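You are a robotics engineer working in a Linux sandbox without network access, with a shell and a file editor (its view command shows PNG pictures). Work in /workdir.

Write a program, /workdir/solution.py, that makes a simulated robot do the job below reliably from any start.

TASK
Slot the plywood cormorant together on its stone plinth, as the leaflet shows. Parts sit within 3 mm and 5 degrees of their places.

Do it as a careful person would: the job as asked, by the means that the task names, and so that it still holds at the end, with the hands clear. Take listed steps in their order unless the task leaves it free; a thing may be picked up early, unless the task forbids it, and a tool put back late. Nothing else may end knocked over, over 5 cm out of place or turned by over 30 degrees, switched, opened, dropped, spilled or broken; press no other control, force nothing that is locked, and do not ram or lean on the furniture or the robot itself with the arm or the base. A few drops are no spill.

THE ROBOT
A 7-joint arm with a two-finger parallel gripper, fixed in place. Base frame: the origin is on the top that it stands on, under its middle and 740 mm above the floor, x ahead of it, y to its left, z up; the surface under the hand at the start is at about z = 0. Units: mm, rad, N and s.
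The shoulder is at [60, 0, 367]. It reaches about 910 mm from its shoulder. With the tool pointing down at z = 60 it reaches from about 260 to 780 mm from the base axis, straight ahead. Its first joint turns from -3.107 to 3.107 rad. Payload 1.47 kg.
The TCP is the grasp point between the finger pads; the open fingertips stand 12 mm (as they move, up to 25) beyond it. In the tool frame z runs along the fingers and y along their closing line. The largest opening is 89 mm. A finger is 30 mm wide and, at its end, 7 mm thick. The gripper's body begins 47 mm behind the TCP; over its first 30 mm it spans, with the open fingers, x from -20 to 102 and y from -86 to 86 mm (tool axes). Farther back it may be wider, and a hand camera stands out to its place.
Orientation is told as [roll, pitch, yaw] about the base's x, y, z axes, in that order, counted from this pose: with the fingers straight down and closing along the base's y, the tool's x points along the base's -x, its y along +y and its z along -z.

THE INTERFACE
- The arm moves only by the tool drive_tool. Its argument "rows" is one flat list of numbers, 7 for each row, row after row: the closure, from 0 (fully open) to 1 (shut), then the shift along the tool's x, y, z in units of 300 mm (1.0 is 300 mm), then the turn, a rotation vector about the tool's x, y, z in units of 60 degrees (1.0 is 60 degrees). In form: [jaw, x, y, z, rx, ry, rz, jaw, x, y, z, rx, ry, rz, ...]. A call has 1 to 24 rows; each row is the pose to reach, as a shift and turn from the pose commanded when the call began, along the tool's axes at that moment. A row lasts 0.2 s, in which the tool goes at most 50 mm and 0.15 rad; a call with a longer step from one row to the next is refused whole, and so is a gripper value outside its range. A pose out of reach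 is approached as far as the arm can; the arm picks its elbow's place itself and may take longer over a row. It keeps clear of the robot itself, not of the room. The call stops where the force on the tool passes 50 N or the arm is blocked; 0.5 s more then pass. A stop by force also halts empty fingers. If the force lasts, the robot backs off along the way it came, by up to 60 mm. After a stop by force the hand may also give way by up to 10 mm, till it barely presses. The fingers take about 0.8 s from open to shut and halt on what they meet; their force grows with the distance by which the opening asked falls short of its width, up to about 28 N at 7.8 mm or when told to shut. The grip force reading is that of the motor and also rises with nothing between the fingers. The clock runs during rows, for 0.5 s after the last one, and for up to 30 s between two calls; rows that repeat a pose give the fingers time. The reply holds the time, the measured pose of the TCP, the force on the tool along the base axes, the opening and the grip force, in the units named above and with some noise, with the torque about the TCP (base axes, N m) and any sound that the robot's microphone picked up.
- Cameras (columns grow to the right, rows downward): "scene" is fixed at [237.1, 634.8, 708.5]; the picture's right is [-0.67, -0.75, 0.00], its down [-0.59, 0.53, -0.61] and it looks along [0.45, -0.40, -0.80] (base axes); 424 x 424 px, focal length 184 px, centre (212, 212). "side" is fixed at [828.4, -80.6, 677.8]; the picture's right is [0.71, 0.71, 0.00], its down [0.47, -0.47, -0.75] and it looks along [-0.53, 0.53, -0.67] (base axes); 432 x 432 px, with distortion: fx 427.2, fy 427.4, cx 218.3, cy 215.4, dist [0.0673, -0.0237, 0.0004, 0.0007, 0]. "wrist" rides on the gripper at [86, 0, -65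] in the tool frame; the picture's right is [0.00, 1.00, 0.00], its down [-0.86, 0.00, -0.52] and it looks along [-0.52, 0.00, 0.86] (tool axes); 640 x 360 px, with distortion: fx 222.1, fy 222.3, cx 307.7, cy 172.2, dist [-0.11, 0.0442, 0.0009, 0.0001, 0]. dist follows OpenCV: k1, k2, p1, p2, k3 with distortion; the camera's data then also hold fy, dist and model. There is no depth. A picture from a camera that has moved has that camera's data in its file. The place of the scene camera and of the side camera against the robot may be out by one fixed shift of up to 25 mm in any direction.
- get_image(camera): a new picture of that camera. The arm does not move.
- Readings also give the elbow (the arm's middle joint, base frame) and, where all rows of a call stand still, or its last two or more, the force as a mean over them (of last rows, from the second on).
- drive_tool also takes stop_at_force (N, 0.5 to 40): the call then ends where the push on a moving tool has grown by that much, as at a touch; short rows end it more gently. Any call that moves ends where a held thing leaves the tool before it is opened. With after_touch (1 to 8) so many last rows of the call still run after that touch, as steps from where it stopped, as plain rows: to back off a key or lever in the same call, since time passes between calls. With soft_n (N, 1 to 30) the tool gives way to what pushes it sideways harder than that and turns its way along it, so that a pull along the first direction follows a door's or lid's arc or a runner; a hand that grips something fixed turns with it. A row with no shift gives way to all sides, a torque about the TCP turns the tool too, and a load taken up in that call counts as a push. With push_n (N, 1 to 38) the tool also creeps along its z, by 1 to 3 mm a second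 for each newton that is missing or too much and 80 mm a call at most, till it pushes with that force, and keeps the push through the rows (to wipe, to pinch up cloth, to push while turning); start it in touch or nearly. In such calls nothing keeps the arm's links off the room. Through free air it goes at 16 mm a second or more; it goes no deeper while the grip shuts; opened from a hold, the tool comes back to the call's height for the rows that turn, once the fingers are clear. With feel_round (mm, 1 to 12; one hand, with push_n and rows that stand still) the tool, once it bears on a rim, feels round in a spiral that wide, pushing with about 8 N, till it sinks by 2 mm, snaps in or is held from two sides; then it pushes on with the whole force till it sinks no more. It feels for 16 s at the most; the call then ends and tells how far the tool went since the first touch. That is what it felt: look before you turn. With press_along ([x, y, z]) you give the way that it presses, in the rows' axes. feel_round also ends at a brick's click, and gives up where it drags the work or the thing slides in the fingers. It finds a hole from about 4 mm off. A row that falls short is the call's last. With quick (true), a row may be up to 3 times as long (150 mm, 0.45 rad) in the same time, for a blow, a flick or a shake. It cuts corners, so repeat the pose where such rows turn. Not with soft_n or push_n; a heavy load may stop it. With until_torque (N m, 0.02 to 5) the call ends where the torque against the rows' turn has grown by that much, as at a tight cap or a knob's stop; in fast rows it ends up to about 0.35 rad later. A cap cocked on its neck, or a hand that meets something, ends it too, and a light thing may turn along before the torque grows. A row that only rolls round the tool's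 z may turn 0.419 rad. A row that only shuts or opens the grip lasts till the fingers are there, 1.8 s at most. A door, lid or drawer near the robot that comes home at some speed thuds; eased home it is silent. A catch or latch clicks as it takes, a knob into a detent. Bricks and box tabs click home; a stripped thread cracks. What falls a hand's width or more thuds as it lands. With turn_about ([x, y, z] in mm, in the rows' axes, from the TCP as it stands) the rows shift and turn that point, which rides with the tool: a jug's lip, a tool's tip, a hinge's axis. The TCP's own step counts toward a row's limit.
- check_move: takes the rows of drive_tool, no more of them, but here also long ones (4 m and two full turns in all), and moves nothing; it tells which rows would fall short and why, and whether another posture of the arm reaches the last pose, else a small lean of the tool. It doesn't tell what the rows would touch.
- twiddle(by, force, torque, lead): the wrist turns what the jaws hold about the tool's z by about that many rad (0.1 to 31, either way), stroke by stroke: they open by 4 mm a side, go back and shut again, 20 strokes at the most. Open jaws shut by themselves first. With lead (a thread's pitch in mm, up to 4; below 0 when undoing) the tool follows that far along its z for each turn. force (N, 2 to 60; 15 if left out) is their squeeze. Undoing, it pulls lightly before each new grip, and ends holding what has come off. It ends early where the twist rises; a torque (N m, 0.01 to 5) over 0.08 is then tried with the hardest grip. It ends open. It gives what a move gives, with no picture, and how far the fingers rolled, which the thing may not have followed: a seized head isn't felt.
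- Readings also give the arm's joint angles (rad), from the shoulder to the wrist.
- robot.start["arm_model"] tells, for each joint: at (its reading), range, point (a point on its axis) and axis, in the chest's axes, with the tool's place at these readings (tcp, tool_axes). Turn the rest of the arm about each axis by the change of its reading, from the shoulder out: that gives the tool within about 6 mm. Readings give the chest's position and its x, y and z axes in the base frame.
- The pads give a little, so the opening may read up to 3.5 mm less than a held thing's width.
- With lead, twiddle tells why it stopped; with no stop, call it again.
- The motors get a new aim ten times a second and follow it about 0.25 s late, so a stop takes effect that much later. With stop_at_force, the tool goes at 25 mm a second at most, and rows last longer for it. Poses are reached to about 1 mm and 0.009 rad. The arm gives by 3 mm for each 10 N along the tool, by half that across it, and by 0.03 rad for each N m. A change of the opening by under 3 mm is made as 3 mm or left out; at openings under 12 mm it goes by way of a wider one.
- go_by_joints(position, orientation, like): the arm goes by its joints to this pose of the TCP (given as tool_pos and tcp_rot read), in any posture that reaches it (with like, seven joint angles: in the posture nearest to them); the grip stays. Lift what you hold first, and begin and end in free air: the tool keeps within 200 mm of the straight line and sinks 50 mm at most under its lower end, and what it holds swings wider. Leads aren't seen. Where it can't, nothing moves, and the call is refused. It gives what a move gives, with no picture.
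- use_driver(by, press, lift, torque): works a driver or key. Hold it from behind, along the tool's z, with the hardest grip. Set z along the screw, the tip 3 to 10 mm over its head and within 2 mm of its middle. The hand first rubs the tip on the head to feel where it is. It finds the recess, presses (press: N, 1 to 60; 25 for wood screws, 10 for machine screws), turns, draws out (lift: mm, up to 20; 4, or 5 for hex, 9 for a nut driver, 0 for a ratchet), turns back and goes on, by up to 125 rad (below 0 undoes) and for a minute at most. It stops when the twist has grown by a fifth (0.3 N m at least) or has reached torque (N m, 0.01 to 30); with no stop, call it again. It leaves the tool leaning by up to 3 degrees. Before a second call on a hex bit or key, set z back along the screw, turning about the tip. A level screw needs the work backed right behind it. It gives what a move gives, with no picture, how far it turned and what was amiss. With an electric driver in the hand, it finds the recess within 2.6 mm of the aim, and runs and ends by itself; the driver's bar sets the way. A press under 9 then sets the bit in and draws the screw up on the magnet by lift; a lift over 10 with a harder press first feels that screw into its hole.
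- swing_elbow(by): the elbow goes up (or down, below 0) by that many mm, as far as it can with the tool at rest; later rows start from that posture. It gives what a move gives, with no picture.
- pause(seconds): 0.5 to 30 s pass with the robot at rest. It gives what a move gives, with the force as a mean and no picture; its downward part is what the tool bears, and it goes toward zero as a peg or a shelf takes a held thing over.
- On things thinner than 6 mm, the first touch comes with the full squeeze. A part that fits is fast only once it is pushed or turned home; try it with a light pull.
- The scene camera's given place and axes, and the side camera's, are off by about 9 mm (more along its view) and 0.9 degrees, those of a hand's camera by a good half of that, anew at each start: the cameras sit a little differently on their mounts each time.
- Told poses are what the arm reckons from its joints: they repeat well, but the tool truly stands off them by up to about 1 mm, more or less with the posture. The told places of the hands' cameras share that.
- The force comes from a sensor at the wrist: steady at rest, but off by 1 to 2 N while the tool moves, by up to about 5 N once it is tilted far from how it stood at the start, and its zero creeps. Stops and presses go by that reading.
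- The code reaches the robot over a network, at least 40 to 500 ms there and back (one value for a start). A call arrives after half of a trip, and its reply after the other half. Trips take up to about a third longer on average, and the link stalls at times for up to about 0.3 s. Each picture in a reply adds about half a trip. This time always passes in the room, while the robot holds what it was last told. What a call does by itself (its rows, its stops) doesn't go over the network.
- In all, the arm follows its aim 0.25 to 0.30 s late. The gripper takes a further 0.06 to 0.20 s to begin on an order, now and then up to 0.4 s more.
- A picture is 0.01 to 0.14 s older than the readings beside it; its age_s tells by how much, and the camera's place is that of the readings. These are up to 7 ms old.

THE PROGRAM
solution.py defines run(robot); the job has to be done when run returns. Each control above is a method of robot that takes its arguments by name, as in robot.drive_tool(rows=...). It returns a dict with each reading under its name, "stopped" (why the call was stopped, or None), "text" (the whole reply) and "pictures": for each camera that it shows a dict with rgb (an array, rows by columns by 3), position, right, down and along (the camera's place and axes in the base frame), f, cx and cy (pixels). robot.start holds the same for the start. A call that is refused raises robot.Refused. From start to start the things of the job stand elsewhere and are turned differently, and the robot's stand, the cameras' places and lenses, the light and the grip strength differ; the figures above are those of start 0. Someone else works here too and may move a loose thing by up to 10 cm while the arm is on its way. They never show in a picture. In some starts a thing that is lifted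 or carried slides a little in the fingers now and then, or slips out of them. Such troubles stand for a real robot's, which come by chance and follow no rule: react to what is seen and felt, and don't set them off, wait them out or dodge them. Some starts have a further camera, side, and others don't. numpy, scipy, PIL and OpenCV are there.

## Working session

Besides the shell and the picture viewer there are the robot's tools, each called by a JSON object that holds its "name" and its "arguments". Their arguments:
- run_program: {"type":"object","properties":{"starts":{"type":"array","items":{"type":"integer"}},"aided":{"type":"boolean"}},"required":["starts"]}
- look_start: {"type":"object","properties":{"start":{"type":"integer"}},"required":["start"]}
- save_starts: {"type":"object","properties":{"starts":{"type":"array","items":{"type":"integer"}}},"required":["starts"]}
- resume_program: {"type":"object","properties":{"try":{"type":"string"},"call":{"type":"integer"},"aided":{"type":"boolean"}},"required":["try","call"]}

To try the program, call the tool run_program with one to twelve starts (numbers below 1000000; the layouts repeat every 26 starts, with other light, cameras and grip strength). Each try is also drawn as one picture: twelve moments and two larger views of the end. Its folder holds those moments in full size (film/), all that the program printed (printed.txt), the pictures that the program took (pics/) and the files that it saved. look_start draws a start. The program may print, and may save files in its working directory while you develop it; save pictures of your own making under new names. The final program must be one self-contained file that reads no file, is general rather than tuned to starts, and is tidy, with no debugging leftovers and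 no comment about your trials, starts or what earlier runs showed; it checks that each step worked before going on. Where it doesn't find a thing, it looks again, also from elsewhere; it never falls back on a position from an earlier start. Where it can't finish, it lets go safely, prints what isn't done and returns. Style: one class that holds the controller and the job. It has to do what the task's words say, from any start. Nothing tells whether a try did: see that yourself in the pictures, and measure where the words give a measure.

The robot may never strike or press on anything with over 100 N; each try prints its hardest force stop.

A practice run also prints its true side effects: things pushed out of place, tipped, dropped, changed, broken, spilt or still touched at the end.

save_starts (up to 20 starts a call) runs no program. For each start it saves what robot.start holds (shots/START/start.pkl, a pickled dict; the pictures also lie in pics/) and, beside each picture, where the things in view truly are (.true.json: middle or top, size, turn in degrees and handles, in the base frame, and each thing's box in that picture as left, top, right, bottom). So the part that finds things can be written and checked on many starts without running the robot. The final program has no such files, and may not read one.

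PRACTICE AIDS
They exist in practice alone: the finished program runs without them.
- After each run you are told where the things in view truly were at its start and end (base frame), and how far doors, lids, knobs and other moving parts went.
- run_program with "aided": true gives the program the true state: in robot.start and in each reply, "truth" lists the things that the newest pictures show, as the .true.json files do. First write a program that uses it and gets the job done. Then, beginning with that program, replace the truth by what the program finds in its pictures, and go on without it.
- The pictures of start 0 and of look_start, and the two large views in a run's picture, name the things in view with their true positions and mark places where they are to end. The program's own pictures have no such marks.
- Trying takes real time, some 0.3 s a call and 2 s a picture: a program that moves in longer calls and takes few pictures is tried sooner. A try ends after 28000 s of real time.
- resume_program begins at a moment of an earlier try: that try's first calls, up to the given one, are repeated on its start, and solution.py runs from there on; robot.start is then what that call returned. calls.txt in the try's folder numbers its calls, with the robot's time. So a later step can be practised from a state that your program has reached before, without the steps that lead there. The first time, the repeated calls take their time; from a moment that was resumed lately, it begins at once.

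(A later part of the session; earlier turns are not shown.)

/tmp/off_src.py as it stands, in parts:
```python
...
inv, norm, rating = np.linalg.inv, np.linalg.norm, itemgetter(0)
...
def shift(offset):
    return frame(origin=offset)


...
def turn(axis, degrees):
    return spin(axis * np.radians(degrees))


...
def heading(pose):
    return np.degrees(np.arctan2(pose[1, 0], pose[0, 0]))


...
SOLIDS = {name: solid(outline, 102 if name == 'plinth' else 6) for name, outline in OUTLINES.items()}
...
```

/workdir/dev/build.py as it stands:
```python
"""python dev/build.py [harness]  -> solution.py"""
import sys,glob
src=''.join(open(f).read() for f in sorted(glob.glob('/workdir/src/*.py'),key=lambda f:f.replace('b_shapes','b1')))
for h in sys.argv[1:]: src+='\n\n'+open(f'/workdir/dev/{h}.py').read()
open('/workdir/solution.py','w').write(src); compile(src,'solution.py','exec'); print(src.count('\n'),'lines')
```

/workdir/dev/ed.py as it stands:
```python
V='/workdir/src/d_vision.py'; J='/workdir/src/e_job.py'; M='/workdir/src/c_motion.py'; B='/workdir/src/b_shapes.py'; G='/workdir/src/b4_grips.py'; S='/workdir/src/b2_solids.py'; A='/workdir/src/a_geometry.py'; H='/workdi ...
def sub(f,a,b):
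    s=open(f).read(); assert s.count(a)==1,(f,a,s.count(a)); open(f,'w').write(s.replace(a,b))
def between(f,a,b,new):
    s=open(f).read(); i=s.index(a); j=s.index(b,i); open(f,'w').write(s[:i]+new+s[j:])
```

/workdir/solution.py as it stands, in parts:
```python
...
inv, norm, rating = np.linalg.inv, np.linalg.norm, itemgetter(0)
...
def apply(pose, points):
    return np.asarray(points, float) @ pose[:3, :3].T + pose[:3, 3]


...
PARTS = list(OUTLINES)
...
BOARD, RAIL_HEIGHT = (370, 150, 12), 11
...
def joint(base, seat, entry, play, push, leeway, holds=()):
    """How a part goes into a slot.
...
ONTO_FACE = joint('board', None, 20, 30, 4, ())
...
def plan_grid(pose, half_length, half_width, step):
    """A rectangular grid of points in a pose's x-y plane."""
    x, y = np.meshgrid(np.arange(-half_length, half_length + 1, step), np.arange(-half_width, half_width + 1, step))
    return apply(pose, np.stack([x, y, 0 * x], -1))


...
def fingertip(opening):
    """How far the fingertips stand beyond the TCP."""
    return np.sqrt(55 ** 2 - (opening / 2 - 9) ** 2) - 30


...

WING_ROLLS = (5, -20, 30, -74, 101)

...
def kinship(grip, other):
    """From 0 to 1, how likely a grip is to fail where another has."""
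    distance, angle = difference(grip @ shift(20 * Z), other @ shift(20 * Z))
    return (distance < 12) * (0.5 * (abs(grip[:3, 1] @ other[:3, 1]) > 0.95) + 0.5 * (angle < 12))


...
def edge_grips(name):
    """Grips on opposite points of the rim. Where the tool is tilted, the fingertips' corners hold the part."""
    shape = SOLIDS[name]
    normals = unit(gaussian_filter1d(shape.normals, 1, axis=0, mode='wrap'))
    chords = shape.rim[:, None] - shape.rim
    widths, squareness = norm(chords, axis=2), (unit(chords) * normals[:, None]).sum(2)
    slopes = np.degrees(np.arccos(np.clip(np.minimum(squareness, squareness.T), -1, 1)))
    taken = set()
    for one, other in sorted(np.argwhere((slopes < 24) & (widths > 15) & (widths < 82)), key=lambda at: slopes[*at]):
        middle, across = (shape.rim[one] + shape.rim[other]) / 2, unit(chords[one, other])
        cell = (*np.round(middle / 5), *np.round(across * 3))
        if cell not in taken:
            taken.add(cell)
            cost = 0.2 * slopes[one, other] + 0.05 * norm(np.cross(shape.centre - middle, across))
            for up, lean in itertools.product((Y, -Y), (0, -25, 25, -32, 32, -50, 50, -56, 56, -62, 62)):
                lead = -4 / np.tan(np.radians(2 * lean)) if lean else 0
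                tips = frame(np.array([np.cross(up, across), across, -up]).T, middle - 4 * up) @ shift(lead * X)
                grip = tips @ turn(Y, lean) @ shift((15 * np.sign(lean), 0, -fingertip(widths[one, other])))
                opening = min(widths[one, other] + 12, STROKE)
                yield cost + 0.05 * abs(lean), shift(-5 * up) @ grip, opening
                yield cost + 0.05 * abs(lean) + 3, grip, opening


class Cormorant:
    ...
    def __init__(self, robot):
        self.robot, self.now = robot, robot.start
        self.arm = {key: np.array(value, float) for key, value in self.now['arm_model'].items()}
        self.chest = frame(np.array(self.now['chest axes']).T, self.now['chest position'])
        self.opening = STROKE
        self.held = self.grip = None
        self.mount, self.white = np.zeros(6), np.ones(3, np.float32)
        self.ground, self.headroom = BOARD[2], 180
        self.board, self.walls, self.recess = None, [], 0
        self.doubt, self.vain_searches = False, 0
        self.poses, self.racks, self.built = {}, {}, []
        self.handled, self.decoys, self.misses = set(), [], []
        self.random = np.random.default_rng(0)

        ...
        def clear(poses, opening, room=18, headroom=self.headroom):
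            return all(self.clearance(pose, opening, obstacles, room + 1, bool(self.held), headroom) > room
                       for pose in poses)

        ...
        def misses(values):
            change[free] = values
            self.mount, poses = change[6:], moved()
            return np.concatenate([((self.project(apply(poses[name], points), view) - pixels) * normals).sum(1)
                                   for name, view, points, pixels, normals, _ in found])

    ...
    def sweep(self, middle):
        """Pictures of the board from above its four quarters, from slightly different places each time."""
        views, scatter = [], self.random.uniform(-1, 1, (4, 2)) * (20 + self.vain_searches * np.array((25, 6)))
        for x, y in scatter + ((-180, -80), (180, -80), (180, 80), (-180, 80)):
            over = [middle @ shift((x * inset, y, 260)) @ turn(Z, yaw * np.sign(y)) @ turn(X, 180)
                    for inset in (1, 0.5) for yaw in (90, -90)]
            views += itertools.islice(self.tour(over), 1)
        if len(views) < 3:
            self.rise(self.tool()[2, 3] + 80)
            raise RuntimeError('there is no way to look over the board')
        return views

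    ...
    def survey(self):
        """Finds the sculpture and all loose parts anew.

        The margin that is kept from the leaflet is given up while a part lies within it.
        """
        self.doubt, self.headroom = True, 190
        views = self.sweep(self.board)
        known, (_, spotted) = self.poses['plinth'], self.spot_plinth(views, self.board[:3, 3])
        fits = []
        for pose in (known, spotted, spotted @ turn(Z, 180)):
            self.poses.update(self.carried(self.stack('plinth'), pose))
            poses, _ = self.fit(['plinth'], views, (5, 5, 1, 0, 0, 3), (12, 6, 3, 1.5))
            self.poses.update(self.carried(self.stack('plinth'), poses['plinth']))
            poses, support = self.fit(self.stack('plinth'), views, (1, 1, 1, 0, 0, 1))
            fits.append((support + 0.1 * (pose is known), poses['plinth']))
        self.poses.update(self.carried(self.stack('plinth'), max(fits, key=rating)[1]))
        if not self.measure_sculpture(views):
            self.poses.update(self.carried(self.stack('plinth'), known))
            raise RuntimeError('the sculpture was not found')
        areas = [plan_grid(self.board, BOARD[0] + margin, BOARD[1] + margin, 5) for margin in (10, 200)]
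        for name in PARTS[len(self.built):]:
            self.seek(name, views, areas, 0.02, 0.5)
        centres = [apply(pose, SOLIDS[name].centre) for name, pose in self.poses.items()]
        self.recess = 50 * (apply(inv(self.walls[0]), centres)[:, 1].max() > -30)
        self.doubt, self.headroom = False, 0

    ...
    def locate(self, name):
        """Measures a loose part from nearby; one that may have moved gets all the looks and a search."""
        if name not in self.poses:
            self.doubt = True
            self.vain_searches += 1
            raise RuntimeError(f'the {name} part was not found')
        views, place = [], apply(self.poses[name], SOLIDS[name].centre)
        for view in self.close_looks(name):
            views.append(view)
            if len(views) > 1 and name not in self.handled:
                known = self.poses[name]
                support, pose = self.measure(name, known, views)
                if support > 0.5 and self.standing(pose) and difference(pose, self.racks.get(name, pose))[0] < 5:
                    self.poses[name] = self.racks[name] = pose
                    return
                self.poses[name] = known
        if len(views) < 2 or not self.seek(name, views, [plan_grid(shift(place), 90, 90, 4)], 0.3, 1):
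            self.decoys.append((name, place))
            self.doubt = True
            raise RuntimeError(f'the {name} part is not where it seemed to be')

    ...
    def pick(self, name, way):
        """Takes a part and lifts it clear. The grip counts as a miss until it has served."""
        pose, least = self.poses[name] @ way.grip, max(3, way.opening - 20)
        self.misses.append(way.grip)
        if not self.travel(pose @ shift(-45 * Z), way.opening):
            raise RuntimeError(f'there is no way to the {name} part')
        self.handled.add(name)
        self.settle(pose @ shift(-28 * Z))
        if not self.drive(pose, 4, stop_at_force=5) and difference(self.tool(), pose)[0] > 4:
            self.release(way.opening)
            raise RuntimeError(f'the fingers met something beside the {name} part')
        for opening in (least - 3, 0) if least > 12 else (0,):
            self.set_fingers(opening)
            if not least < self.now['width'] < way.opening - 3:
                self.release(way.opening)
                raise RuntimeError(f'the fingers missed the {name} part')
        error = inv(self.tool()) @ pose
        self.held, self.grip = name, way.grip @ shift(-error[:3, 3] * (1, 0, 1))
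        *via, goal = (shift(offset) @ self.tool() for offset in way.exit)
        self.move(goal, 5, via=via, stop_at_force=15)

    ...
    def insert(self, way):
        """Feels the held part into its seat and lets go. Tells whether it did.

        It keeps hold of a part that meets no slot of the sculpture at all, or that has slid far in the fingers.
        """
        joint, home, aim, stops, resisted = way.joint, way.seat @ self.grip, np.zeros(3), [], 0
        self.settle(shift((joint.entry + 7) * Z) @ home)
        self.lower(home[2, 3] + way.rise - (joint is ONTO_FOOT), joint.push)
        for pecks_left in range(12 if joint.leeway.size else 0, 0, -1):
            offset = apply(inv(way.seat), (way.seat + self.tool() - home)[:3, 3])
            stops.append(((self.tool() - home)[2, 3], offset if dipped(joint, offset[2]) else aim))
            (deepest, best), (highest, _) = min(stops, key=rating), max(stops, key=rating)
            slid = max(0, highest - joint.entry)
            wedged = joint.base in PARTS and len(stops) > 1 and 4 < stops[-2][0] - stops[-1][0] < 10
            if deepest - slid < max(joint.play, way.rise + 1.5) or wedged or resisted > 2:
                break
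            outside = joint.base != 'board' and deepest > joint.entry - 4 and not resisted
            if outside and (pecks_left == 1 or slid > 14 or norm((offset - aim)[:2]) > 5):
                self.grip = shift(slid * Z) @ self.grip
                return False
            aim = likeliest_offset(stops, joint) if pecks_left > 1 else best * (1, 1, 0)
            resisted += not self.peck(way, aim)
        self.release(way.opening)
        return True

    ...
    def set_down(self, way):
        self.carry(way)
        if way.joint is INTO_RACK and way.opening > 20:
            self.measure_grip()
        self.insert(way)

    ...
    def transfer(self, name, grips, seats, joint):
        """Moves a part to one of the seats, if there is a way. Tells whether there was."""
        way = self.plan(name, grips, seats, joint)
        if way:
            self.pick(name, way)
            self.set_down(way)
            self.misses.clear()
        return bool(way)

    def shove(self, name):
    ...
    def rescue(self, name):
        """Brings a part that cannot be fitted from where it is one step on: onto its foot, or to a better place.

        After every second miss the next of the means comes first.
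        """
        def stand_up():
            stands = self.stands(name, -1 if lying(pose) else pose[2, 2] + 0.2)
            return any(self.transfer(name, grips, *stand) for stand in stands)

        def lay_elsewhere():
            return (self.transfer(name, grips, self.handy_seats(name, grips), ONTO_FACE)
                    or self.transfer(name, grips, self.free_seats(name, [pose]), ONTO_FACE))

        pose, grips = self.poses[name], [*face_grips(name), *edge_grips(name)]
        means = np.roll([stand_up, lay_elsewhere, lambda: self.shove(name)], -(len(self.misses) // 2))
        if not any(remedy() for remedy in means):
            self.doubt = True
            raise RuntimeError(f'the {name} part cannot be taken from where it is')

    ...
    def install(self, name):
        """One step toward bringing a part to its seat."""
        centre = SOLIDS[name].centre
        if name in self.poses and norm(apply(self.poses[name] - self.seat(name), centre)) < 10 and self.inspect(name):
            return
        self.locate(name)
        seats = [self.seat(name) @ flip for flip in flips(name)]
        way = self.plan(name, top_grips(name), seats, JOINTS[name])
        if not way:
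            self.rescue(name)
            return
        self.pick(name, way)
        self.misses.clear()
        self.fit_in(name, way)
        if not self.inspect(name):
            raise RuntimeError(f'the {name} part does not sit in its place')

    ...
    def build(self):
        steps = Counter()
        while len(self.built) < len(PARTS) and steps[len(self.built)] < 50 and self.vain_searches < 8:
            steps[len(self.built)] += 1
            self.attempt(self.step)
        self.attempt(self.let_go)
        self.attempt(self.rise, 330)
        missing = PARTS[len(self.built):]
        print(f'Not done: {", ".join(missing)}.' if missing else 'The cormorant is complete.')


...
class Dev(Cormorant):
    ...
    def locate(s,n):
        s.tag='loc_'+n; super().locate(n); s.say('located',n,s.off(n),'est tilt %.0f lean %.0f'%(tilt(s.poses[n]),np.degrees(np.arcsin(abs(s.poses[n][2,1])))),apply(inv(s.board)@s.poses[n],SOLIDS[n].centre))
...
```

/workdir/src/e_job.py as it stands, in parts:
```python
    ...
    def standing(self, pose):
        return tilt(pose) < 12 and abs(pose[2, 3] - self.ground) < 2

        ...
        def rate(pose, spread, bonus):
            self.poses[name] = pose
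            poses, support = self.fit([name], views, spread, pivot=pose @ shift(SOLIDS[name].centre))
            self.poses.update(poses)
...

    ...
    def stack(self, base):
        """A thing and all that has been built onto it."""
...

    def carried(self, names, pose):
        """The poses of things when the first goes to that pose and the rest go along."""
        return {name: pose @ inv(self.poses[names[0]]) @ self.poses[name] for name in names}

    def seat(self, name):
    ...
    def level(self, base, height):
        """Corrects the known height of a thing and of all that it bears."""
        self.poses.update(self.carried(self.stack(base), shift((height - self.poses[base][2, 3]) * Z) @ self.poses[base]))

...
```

```bash
cd /workdir; cp -r src tmp/src_bak6; cd dev; cat > e11.py <<'EOF'
from ed import *
sub(G,'WING_ROLLS = (5, -20, 30, -74, 101)','WING_ROLLS = (5, -20, 30, 42, -73, -85)')
sub(G,'''    chords = shape.rim[:, None] - shape.rim
''','''    sharpness = 1 - norm(gaussian_filter1d(shape.normals, 2, axis=0, mode='wrap'), axis=1)
    chords = shape.rim[:, None] - shape.rim
''')
sub(G,'''    taken = set()
    for one, other in sorted(np.argwhere((slopes < 24) & (widths > 15) & (widths < 82)), key=lambda at: slopes[*at]):
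''','''    costs, taken = 0.2 * slopes + 15 * (sharpness[:, None] + sharpness), set()
    for one, other in sorted(np.argwhere((slopes < 24) & (widths > 15) & (widths < 82)), key=lambda at: costs[*at]):
''')
sub(G,"cost = 0.2 * slopes[one, other] + 0.05","cost = costs[one, other] + 0.05")
sub(J,'''        It keeps hold of a part that meets no slot of the sculpture at all, or that has slid far in the fingers.
''','''        It keeps hold of a part that finds no way into the sculpture, or that has slid far in the fingers.
''')
sub(J,'''            if outside and (pecks_left == 1 or slid > 14 or norm((offset - aim)[:2]) > 5):
''','''            astray = outside and (slid > 14 or norm((offset - aim)[:2]) > 5)
            if astray or pecks_left == 1 and (outside or joint.base in PARTS):
''')
sub(J,'''            self.set_down(way)
            self.misses.clear()
''','''            self.set_down(way)
            if joint is ONTO_FACE:
                self.tried.clear()
''')
for f in (J,M):
    s=open(f).read().replace('self.misses','self.tried'); open(f,'w').write(s)
sub(J,'''"""Takes a part and lifts it clear. The grip counts as a miss until it has served."""''','''"""Takes a part and lifts it clear. The grip is noted, so that another is preferred if the part stays stuck."""''')
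sub(J,'kinship(grip, miss) for miss in self.tried','kinship(grip, earlier) for earlier in self.tried')
sub(J,'After every second miss the next of the means comes first.','After every second try in vain the next of the means comes first.')
sub(J,'''        if name not in self.poses:
            self.doubt = True
            self.vain_searches += 1
            raise RuntimeError(f'the {name} part was not found')
''','''        self.vain_searches += 1
        if name not in self.poses:
            self.doubt = True
            raise RuntimeError(f'the {name} part was not found')
''')
sub(J,'''        self.locate(name)
        seats''','''        self.locate(name)
        self.vain_searches = 0
        seats''')
sub(J,'self.vain_searches < 8','self.vain_searches < 14')
sub(J,'np.array((25, 6))','np.array((12, 3))')
sub(J,'''        areas = [plan_grid(self.board, BOARD[0] + margin, BOARD[1] + margin, 5) for margin in (10, 200)]
''','''        areas = [plan_grid(self.board, BOARD[0] + margin, BOARD[1] + margin, 5)
                 for margin in (10, 200 + 12 * self.vain_searches)]
''')
EOF
python e11.py; cd ..; python dev/build.py; awk 'length>120{print FILENAME":"FNR": "$0}' src/*.py; python -m pyflakes solution.py 2>&1 | head; cd dev; python - <<'EOF'
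from off import *
for n in ('tail','wave','wing1','brown','white','yellow','body'):
    g=sorted([(c,o,*apply(T,[0,0,fingertip(o-12)])[::2],np.degrees(np.arctan2(T[2,1],T[0,1]))%180) for c,T,o in edge_grips(n) if abs(T[1,2])>.999],key=rating)
    seen=set(); print(n)
    for x in g:
        k=(round(x[1]/4),round(x[4]/15))
        if k not in seen and len(seen)<7: seen.add(k); print('  ',np.array(x))
EOF
```

```text
1534 lines
src/b4_grips.py:45:         cross = [1.5 * count * step * axis for step, axis in zip(joint.leeway, (X, Y)) for count in (1, -1, 2, -2, 3, -3)]
src/e_job.py:58:         self.racks = {name: self.poses[name] for name in PARTS if name in self.poses and self.standing(self.poses[name])}
src/e_job.py:119:             support, pose = rate(shift((*guess[:2, 3], self.ground)) @ turn(Z, heading(guess)), (5, 5, 0.5, 0, 0, 5), 0.15)
src/e_job.py:202:         self.poses.update(self.carried(self.stack(base), shift((height - self.poses[base][2, 3]) * Z) @ self.poses[base]))
src/e_job.py:210:         points = apply(inv(body), np.vstack([apply(self.poses[name], SOLIDS[name].cloud) for name in self.stack('body')]))
python3.13: No module named pyflakes
tail
   [  1.93  60.04  -3.53  31.55 154.04]
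   [ 1.94 60.04  3.53 31.55 25.96]
   [ 3.44 42.5   0.   12.75  0.  ]
   [ 3.94 41.5   0.    9.92  0.  ]
   [  5.11  60.19  -0.22  37.95 158.43]
   [ 5.11 60.19  0.22 37.95 21.57]
   [  5.88  64.75  -0.03  38.42 177.25]
wave
   [  1.92  36.19 -23.    12.08  92.37]
   [  2.97  37.15 -15.5   12.42  99.15]
   [ 2.97 37.15 15.5  12.42 80.85]
   [ 3.27 38.   12.58 12.83 80.78]
   [  3.27  38.   -12.58  12.83  99.22]
   [ 4.84 44.01  1.25 14.94 68.95]
   [  4.84  44.01  -1.25  14.94 111.05]
wing1
   [ 1.88 89.    9.59 27.75 10.47]
   [ 2.28 89.   10.93 18.39  1.55]
   [  2.72  89.    10.79  16.89 179.45]
   [ 3.36 89.    3.19 41.28 27.48]
   [ 3.65 89.    1.12 40.19 83.43]
   [ 3.99 89.    2.54 39.73 81.35]
   [ 5.39 89.    5.88 35.22 62.71]
brown
   [ 3.3  53.71  0.   18.36  0.  ]
   [  3.33  53.73  -0.08  16.38 174.55]
   [ 3.56 53.62 -0.25 18.34 10.91]
   [  3.57  53.62   0.25  18.34 169.09]
   [ 4.2  52.97 -0.72 18.15 33.09]
   [  4.2   52.97   0.72  18.15 146.91]
   [  4.71  52.52   0.91  18.   135.49]
white
   [ 0.81 57.83 -0.07 20.18 17.34]
   [  0.81  57.82   0.02  20.19 174.22]
   [  0.82  57.83   0.07  20.18 162.66]
   [ 0.88 57.85 -0.13 20.14 34.67]
   [  0.9   57.85   0.13  20.14 145.33]
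   [  2.62  57.26   2.24  22.88 142.45]
   [ 2.65 57.26 -2.24 22.88 37.55]
yellow
   [ 1.57 71.85  0.   24.39  0.  ]
   [  2.36  71.72  -0.13  22.43 176.25]
   [  2.79  71.56  -0.38  22.47 168.73]
   [ 2.79 71.56  0.38 22.47 11.27]
   [  4.1   68.14   2.94  25.54 119.47]
   [ 4.1  68.14 -2.94 25.54 60.53]
   [ 5.05 69.64  0.   16.65  0.  ]
body
   [  1.61  32.5    5.5   91.12 179.3 ]
   [  1.92  59.5   19.    90.95 179.28]
   [  2.41  32.23  73.12 116.31  12.49]
   [ 2.48 76.7  54.59 92.92  1.02]
   [ 2.71 59.55 -8.   92.78  2.68]
   [ 3.39 86.53  5.5  86.72  1.73]
   [ 3.49 49.76 68.09 92.34  3.52]
```

```bash
cd /workdir/dev; cat > e12.py <<'EOF'
from ed import *
sub(G,"sharpness = 1 - norm(gaussian_filter1d(shape.normals, 2, axis=0, mode='wrap'), axis=1)","sharpness = np.maximum(0.92 - norm(gaussian_filter1d(shape.normals, 2, axis=0, mode='wrap'), axis=1), 0)")
sub(G,"15 * (sharpness","40 * (sharpness")
sub(G,'''        cross = [1.5 * count * step * axis for step, axis in zip(joint.leeway, (X, Y)) for count in (1, -1, 2, -2, 3, -3)]
''','''        cross = [1.5 * count * step * axis for step, axis in zip(joint.leeway, (X, Y))
                 for count in (1, -1, 2, -2, 3, -3)]
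''')
sub(J,'''        self.racks = {name: self.poses[name] for name in PARTS if name in self.poses and self.standing(self.poses[name])}
''','''        self.racks = {name: pose for name, pose in self.poses.items() if name in PARTS and self.standing(pose)}
''')
sub(J,'''            support, pose = rate(shift((*guess[:2, 3], self.ground)) @ turn(Z, heading(guess)), (5, 5, 0.5, 0, 0, 5), 0.15)
''','''            upright = shift((*guess[:2, 3], self.ground)) @ turn(Z, heading(guess))
            support, pose = rate(upright, (5, 5, 0.5, 0, 0, 5), 0.15)
''')
sub(J,'''        self.poses.update(self.carried(self.stack(base), shift((height - self.poses[base][2, 3]) * Z) @ self.poses[base]))
''','''        self.relocate(base, shift((height - self.poses[base][2, 3]) * Z) @ self.poses[base])
''')
sub(J,'''    def carried(self, names, pose):
        """The poses of things when the first goes to that pose and the rest go along."""
        return {name: pose @ inv(self.poses[names[0]]) @ self.poses[name] for name in names}
''','''    def relocate(self, base, pose):
        """Corrects the known pose of a thing; all that it bears goes along."""
        change = pose @ inv(self.poses[base])
        self.poses.update({name: change @ self.poses[name] for name in self.stack(base)})
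''')
import re
s=open(J).read()
s,n=re.subn(r"self\.poses\.update\(self\.carried\(self\.stack\('plinth'\), (.*)\)\)\n",r"self.relocate('plinth', \1)\n",s); print(n)
s=s.replace('''"""Corrects the known height of a thing and of all that it bears."""\n        self.relocate(base, shift((h''','''self.relocate(base, shift((h''')
open(J,'w').write(s)
sub(J,'''        points = apply(inv(body), np.vstack([apply(self.poses[name], SOLIDS[name].cloud) for name in self.stack('body')]))
''','''        points = np.vstack([apply(inv(body) @ self.poses[name], SOLIDS[name].cloud) for name in self.stack('body')])
''')
EOF
python e12.py; cd ..; python dev/build.py; awk 'length>120{print FILENAME":"FNR": "$0}' src/*.py; grep -n "carried\|relocate" src/*.py dev/h.py; sed -n '/def insert/,/def carry/p' src/e_job.py
```

```text
5
1536 lines
src/c_motion.py:192:        A part is carried along lines, unless the wrist is so straight that it could flip over on them.
src/e_job.py:71:            self.relocate('plinth', pose)
src/e_job.py:73:            self.relocate('plinth', poses['plinth'])
src/e_job.py:76:        self.relocate('plinth', max(fits, key=rating)[1])
src/e_job.py:78:            self.relocate('plinth', known)
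src/e_job.py:167:    def relocate(self, base, pose):
src/e_job.py:186:        self.relocate('plinth', poses['plinth'])
src/e_job.py:203:        self.relocate(base, shift((height - self.poses[base][2, 3]) * Z) @ self.poses[base])
    def insert(self, way):
        """Feels the held part into its seat and lets go. Tells whether it did.

        It keeps hold of a part that finds no way into the sculpture, or that has slid far in the fingers.
        """
        joint, home, aim, stops, resisted = way.joint, way.seat @ self.grip, np.zeros(3), [], 0
        self.settle(shift((joint.entry + 7) * Z) @ home)
        self.lower(home[2, 3] + way.rise - (joint is ONTO_FOOT), joint.push)
        for pecks_left in range(12 if joint.leeway.size else 0, 0, -1):
            offset = apply(inv(way.seat), (way.seat + self.tool() - home)[:3, 3])
            stops.append(((self.tool() - home)[2, 3], offset if dipped(joint, offset[2]) else aim))
            (deepest, best), (highest, _) = min(stops, key=rating), max(stops, key=rating)
            slid = max(0, highest - joint.entry)
            wedged = joint.base in PARTS and len(stops) > 1 and 4 < stops[-2][0] - stops[-1][0] < 10
            if deepest - slid < max(joint.play, way.rise + 1.5) or wedged or resisted > 2:
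                break
            outside = joint.base != 'board' and deepest > joint.entry - 4 and not resisted
            astray = outside and (slid > 14 or norm((offset - aim)[:2]) > 5)
            if astray or pecks_left == 1 and (outside or joint.base in PARTS):
                self.grip = shift(slid * Z) @ self.grip
                return False
            aim = likeliest_offset(stops, joint) if pecks_left > 1 else best * (1, 1, 0)
            resisted += not self.peck(way, aim)
        self.release(way.opening)
        return True

    def carry(self, way):
```

```bash
cd /workdir && python dev/build.py && wc -l solution.py && md5sum solution.py && cat dev/fin.py | head -60 && ls
```

```text
1536 lines
1536 solution.py
8744b6f6f581e3aec65f7c00fb2e6f41  solution.py
import pickle,glob,sys,numpy as np
for f in sorted(glob.glob(f'/workdir/runs/{sys.argv[1]}*/log.pkl')):
    L=pickle.load(open(f,'rb')); last={}
    for l in L[-3:]:
        for t in l[1]:
            if 'size' in t and 'centre' in t: last[(t['name'],tuple(t['size']),round(t['centre'][0]/20),round(t['centre'][1]/20))]=t
    P=[t for t in last.values() if t['name']=='stone plinth']
    if not P: continue
    y=P[0]['yaw']; print(f.split('/')[-2],' '.join('%s %.1f/%.1f'%(t['name'].split()[-1],(t['yaw']-y+45)%90-45,t['tilt']) for t in last.values() if t['name'] not in('stone plinth','sculpture board','cormorant leaflet')))
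data
dev
pics
runs
shots
solution.py
src
start0
tmp
```

{"name": "run_program", "arguments": {"starts": [104,107,110,113,117,121], "aided": false}}

```text
start 104: the program ran to its end; ended at 1290 s after 622 calls; force stops 0; side effects: none; picture: runs/031_start104/film.png
truly, at the start (base frame, mm): cormorant body section middle [265.0, 464.0, 95.0], turned 90.0 degrees; plywood rib middle [490.0, 175.0, 31.0], turned 90.0 degrees; plywood rib middle [415.0, 175.0, 37.0], turned 90.0 degrees; plywood rib middle [415.0, 70.0, 40.0], turned 90.0 degrees; plywood rib middle [340.0, 175.0, 38.0], turned 90.0 degrees; plywood rib middle [490.0, 70.0, 33.0], turned 90.0 degrees; tail fan middle [340.0, 70.0, 38.0], turned 90.0 degrees; plywood wing middle [415.0, 602.0, 58.0], turned 90.0 degrees; plywood wing middle [340.0, 612.0, 58.0], turned 90.0 degrees; plywood wave middle [490.0, 610.0, 30.0], turned 90.0 degrees; cormorant leaflet middle [57.0, 368.0, 133.0], turned 108.0 degrees; sculpture board middle [380.0, 370.0, 12.0], turned 90.0 degrees; stone plinth middle [417.0, 370.0, 27.0], turned 90.0 degrees
truly, at the end (base frame, mm): cormorant body section middle [410.0, 375.0, 107.0], turned 90.0 degrees; plywood rib middle [410.0, 309.0, 104.0], turned -180.0 degrees; plywood rib middle [410.0, 335.0, 104.0], turned 179.0 degrees; plywood rib middle [410.0, 363.0, 104.0], turned -1.0 degrees; plywood rib middle [410.0, 389.0, 104.0], turned -1.0 degrees; plywood rib middle [410.0, 416.0, 104.0], turned 0.0 degrees; tail fan middle [410.0, 278.0, 112.0], turned 0.0 degrees; plywood wing middle [428.0, 352.0, 142.0], turned 90.0 degrees; plywood wing middle [392.0, 353.0, 142.0], turned 90.0 degrees; plywood wave middle [452.0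, 370.0, 50.0], turned 90.0 degrees; stone plinth middle [416.0, 371.0, 27.0], turned 90.0 degrees; sculpture board middle [380.0, 370.0, 12.0], turned 90.0 degrees; cormorant leaflet middle [57.0, 368.0, 133.0], turned 108.0 degrees
Setback: the wave part does not sit in its place.
Setback: the white part does not go in.
Setback: the wing1 part does not go in.
The cormorant is complete.

start 107: the program ran to its end; ended at 613 s after 305 calls; force stops 0; side effects: none; picture: runs/031_start107/film.png
truly, at the start (base frame, mm): cormorant body section middle [235.0, 265.0, 95.0], turned -180.0 degrees; plywood rib middle [525.0, 490.0, 31.0], turned 180.0 degrees; plywood rib middle [525.0, 415.0, 37.0], turned 180.0 degrees; plywood rib middle [630.0, 415.0, 40.0], turned 180.0 degrees; plywood rib middle [525.0, 340.0, 38.0], turned 180.0 degrees; plywood rib middle [630.0, 490.0, 33.0], turned -180.0 degrees; tail fan middle [630.0, 340.0, 38.0], turned 180.0 degrees; plywood wing middle [98.0, 415.0, 58.0], turned 180.0 degrees; plywood wing middle [88.0, 340.0, 58.0], turned 180.0 degrees; plywood wave middle [90.0, 490.0, 30.0], turned -180.0 degrees; stone plinth middle [330.0, 416.0, 27.0], turned 180.0 degrees; sculpture board middle [330.0, 380.0, 12.0], turned 180.0 degrees
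truly, at the end (base frame, mm): cormorant body section middle [326.0, 410.0, 107.0], turned -180.0 degrees; plywood rib middle [392.0, 410.0, 104.0], turned 89.0 degrees; plywood rib middle [365.0, 410.0, 104.0], turned 89.0 degrees; plywood rib middle [338.0, 410.0, 104.0], turned -91.0 degrees; plywood rib middle [311.0, 410.0, 104.0], turned -91.0 degrees; plywood rib middle [284.0, 410.0, 104.0], turned 89.0 degrees; tail fan middle [422.0, 410.0, 112.0], turned -90.0 degrees; plywood wing middle [349.0, 428.0, 142.0], turned -180.0 degrees; plywood wing middle [348.0, 392.0, 142.0], turned -180.0 degrees; plywood wave middle [330.0, 452.0, 50.0], turned -180.0 degrees; stone plinth middle [330.0, 417.0, 27.0], turned 180.0 degrees; sculpture board middle [330.0, 380.0, 12.0], turned 180.0 degrees
The cormorant is complete.

start 110: the program ran to its end; ended at 1114 s after 553 calls; force stops 0; side effects: none; picture: runs/031_start110/film.png
truly, at the start (base frame, mm): cormorant body section middle [265.0, 464.0, 95.0], turned 90.0 degrees; plywood rib middle [490.0, 175.0, 31.0], turned 90.0 degrees; plywood rib middle [415.0, 175.0, 37.0], turned 90.0 degrees; plywood rib middle [415.0, 70.0, 40.0], turned 90.0 degrees; plywood rib middle [340.0, 175.0, 38.0], turned 90.0 degrees; plywood rib middle [490.0, 70.0, 33.0], turned 90.0 degrees; tail fan middle [340.0, 70.0, 38.0], turned 90.0 degrees; plywood wing middle [415.0, 602.0, 58.0], turned 90.0 degrees; plywood wing middle [340.0, 612.0, 58.0], turned 90.0 degrees; plywood wave middle [490.0, 610.0, 30.0], turned 90.0 degrees; stone plinth middle [417.0, 370.0, 27.0], turned 90.0 degrees; sculpture board middle [380.0, 370.0, 12.0], turned 90.0 degrees; cormorant leaflet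 middle [36.0, 455.0, 133.0], turned 88.0 degrees
truly, at the end (base frame, mm): cormorant body section middle [410.0, 375.0, 107.0], turned 90.0 degrees; plywood rib middle [410.0, 308.0, 104.0], turned 2.0 degrees; plywood rib middle [410.0, 335.0, 104.0], turned 177.0 degrees; plywood rib middle [410.0, 362.0, 104.0], turned -3.0 degrees; plywood rib middle [410.0, 389.0, 104.0], turned 177.0 degrees; plywood rib middle [410.0, 416.0, 104.0], turned 180.0 degrees; tail fan middle [410.0, 278.0, 112.0], turned 180.0 degrees; plywood wing middle [392.0, 353.0, 142.0], turned 90.0 degrees; plywood wing middle [428.0, 351.0, 142.0], turned 90.0 degrees; plywood wave middle [452.0, 370.0, 50.0], turned 90.0 degrees; stone plinth middle [417.0, 370.0, 27.0], turned 90.0 degrees; sculpture board middle [380.0, 370.0, 12.0], turned 90.0 degrees
Setback: the wing1 part does not go in.
Setback: the wing1 part does not go in.
Setback: the wing2 part slipped out of the fingers.
Setback: the sculpture is not where it was.
The cormorant is complete.

start 113: the program ran to its end; ended at 586 s after 303 calls; force stops 0; side effects: none; picture: runs/031_start113/film.png
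truly, at the start (base frame, mm): cormorant body section middle [315.0, 464.0, 95.0], turned 90.0 degrees; plywood rib middle [540.0, 175.0, 31.0], turned 90.0 degrees; plywood rib middle [465.0, 175.0, 37.0], turned 90.0 degrees; plywood rib middle [465.0, 70.0, 40.0], turned 90.0 degrees; plywood rib middle [390.0, 175.0, 38.0], turned 90.0 degrees; plywood rib middle [540.0, 70.0, 33.0], turned 90.0 degrees; tail fan middle [390.0, 70.0, 38.0], turned 90.0 degrees; plywood wing middle [465.0, 602.0, 58.0], turned 90.0 degrees; plywood wing middle [390.0, 612.0, 58.0], turned 90.0 degrees; plywood wave middle [540.0, 610.0, 30.0], turned 90.0 degrees; cormorant leaflet middle [129.0, 378.0, 133.0], turned 95.0 degrees; sculpture board middle [430.0, 370.0, 12.0], turned 90.0 degrees; stone plinth middle [467.0, 370.0, 27.0], turned 90.0 degrees
truly, at the end (base frame, mm): cormorant body section middle [460.0, 375.0, 107.0], turned 90.0 degrees; plywood rib middle [460.0, 308.0, 104.0], turned 180.0 degrees; plywood rib middle [460.0, 335.0, 104.0], turned 179.0 degrees; plywood rib middle [460.0, 362.0, 104.0], turned 179.0 degrees; plywood rib middle [460.0, 389.0, 104.0], turned -1.0 degrees; plywood rib middle [460.0, 416.0, 104.0], turned -1.0 degrees; tail fan middle [460.0, 278.0, 112.0], turned 0.0 degrees; plywood wing middle [442.0, 353.0, 142.0], turned 90.0 degrees; plywood wing middle [478.0, 352.0, 142.0], turned 90.0 degrees; plywood wave middle [502.0, 370.0, 50.0], turned 90.0 degrees; stone plinth middle [467.0, 370.0, 27.0], turned 90.0 degrees; sculpture board middle [430.0, 370.0, 12.0], turned 90.0 degrees; cormorant leaflet middle [129.0, 378.0, 133.0], turned 95.0 degrees
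The cormorant is complete.

start 117: the program ran to its end; ended at 1021 s after 547 calls; force stops 0; side effects: none; picture: runs/031_start117/film.png
truly, at the start (base frame, mm): cormorant body section middle [265.0, 464.0, 95.0], turned 90.0 degrees; plywood rib middle [490.0, 175.0, 31.0], turned 90.0 degrees; plywood rib middle [415.0, 175.0, 37.0], turned 90.0 degrees; plywood rib middle [415.0, 70.0, 40.0], turned 90.0 degrees; plywood rib middle [340.0, 175.0, 38.0], turned 90.0 degrees; plywood rib middle [490.0, 70.0, 33.0], turned 90.0 degrees; tail fan middle [340.0, 70.0, 38.0], turned 90.0 degrees; plywood wing middle [415.0, 602.0, 58.0], turned 90.0 degrees; plywood wing middle [340.0, 612.0, 58.0], turned 90.0 degrees; plywood wave middle [490.0, 610.0, 30.0], turned 90.0 degrees
truly, at the end (base frame, mm): cormorant body section middle [410.0, 375.0, 107.0], turned 90.0 degrees; plywood rib middle [411.0, 308.0, 104.0], turned -180.0 degrees; plywood rib middle [410.0, 336.0, 104.0], turned -179.0 degrees; plywood rib middle [410.0, 363.0, 104.0], turned -179.0 degrees; plywood rib middle [410.0, 390.0, 104.0], turned 1.0 degrees; plywood rib middle [410.0, 416.0, 104.0], turned -180.0 degrees; tail fan middle [411.0, 279.0, 112.0], turned -180.0 degrees; plywood wing middle [392.0, 352.0, 142.0], turned 90.0 degrees; plywood wing middle [428.0, 353.0, 142.0], turned 90.0 degrees; plywood wave middle [452.0, 370.0, 50.0], turned 90.0 degrees; stone plinth middle [417.0, 370.0, 27.0], turned 90.0 degrees; sculpture board middle [380.0, 370.0, 12.0], turned 90.0 degrees
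Setback: the wave part slipped out of the fingers.
Setback: the brown part slipped out of the fingers.
Setback: the wing1 part does not go in.
The cormorant is complete.

start 121: the program ran to its end; ended at 971 s after 476 calls; force stops 0; side effects: none; picture: runs/031_start121/film.png
truly, at the start (base frame, mm): cormorant body section middle [235.0, 265.0, 95.0], turned -180.0 degrees; plywood rib middle [525.0, 490.0, 31.0], turned 180.0 degrees; plywood rib middle [525.0, 415.0, 37.0], turned 180.0 degrees; plywood rib middle [630.0, 415.0, 40.0], turned 180.0 degrees; plywood rib middle [525.0, 340.0, 38.0], turned 180.0 degrees; plywood rib middle [630.0, 490.0, 33.0], turned -180.0 degrees; tail fan middle [630.0, 340.0, 38.0], turned 180.0 degrees; plywood wing middle [98.0, 415.0, 58.0], turned 180.0 degrees; plywood wing middle [88.0, 340.0, 58.0], turned 180.0 degrees; plywood wave middle [90.0, 490.0, 30.0], turned -180.0 degrees; cormorant leaflet middle [634.0, -97.0, 133.0], turned 150.0 degrees
truly, at the end (base frame, mm): cormorant body section middle [326.0, 410.0, 107.0], turned -180.0 degrees; plywood rib middle [392.0, 410.0, 104.0], turned 90.0 degrees; plywood rib middle [365.0, 410.0, 104.0], turned 88.0 degrees; plywood rib middle [338.0, 410.0, 104.0], turned 88.0 degrees; plywood rib middle [311.0, 410.0, 104.0], turned -92.0 degrees; plywood rib middle [284.0, 410.0, 104.0], turned 88.0 degrees; tail fan middle [422.0, 410.0, 112.0], turned 90.0 degrees; plywood wing middle [348.0, 392.0, 142.0], turned -180.0 degrees; plywood wing middle [349.0, 428.0, 142.0], turned -180.0 degrees; plywood wave middle [330.0, 452.0, 50.0], turned -180.0 degrees; stone plinth middle [330.0, 417.0, 27.0], turned -180.0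 degrees; sculpture board middle [330.0, 380.0, 12.0], turned -180.0 degrees
Setback: the wave part slipped out of the fingers.
Setback: the wing1 part does not go in.
The cormorant is complete.
```

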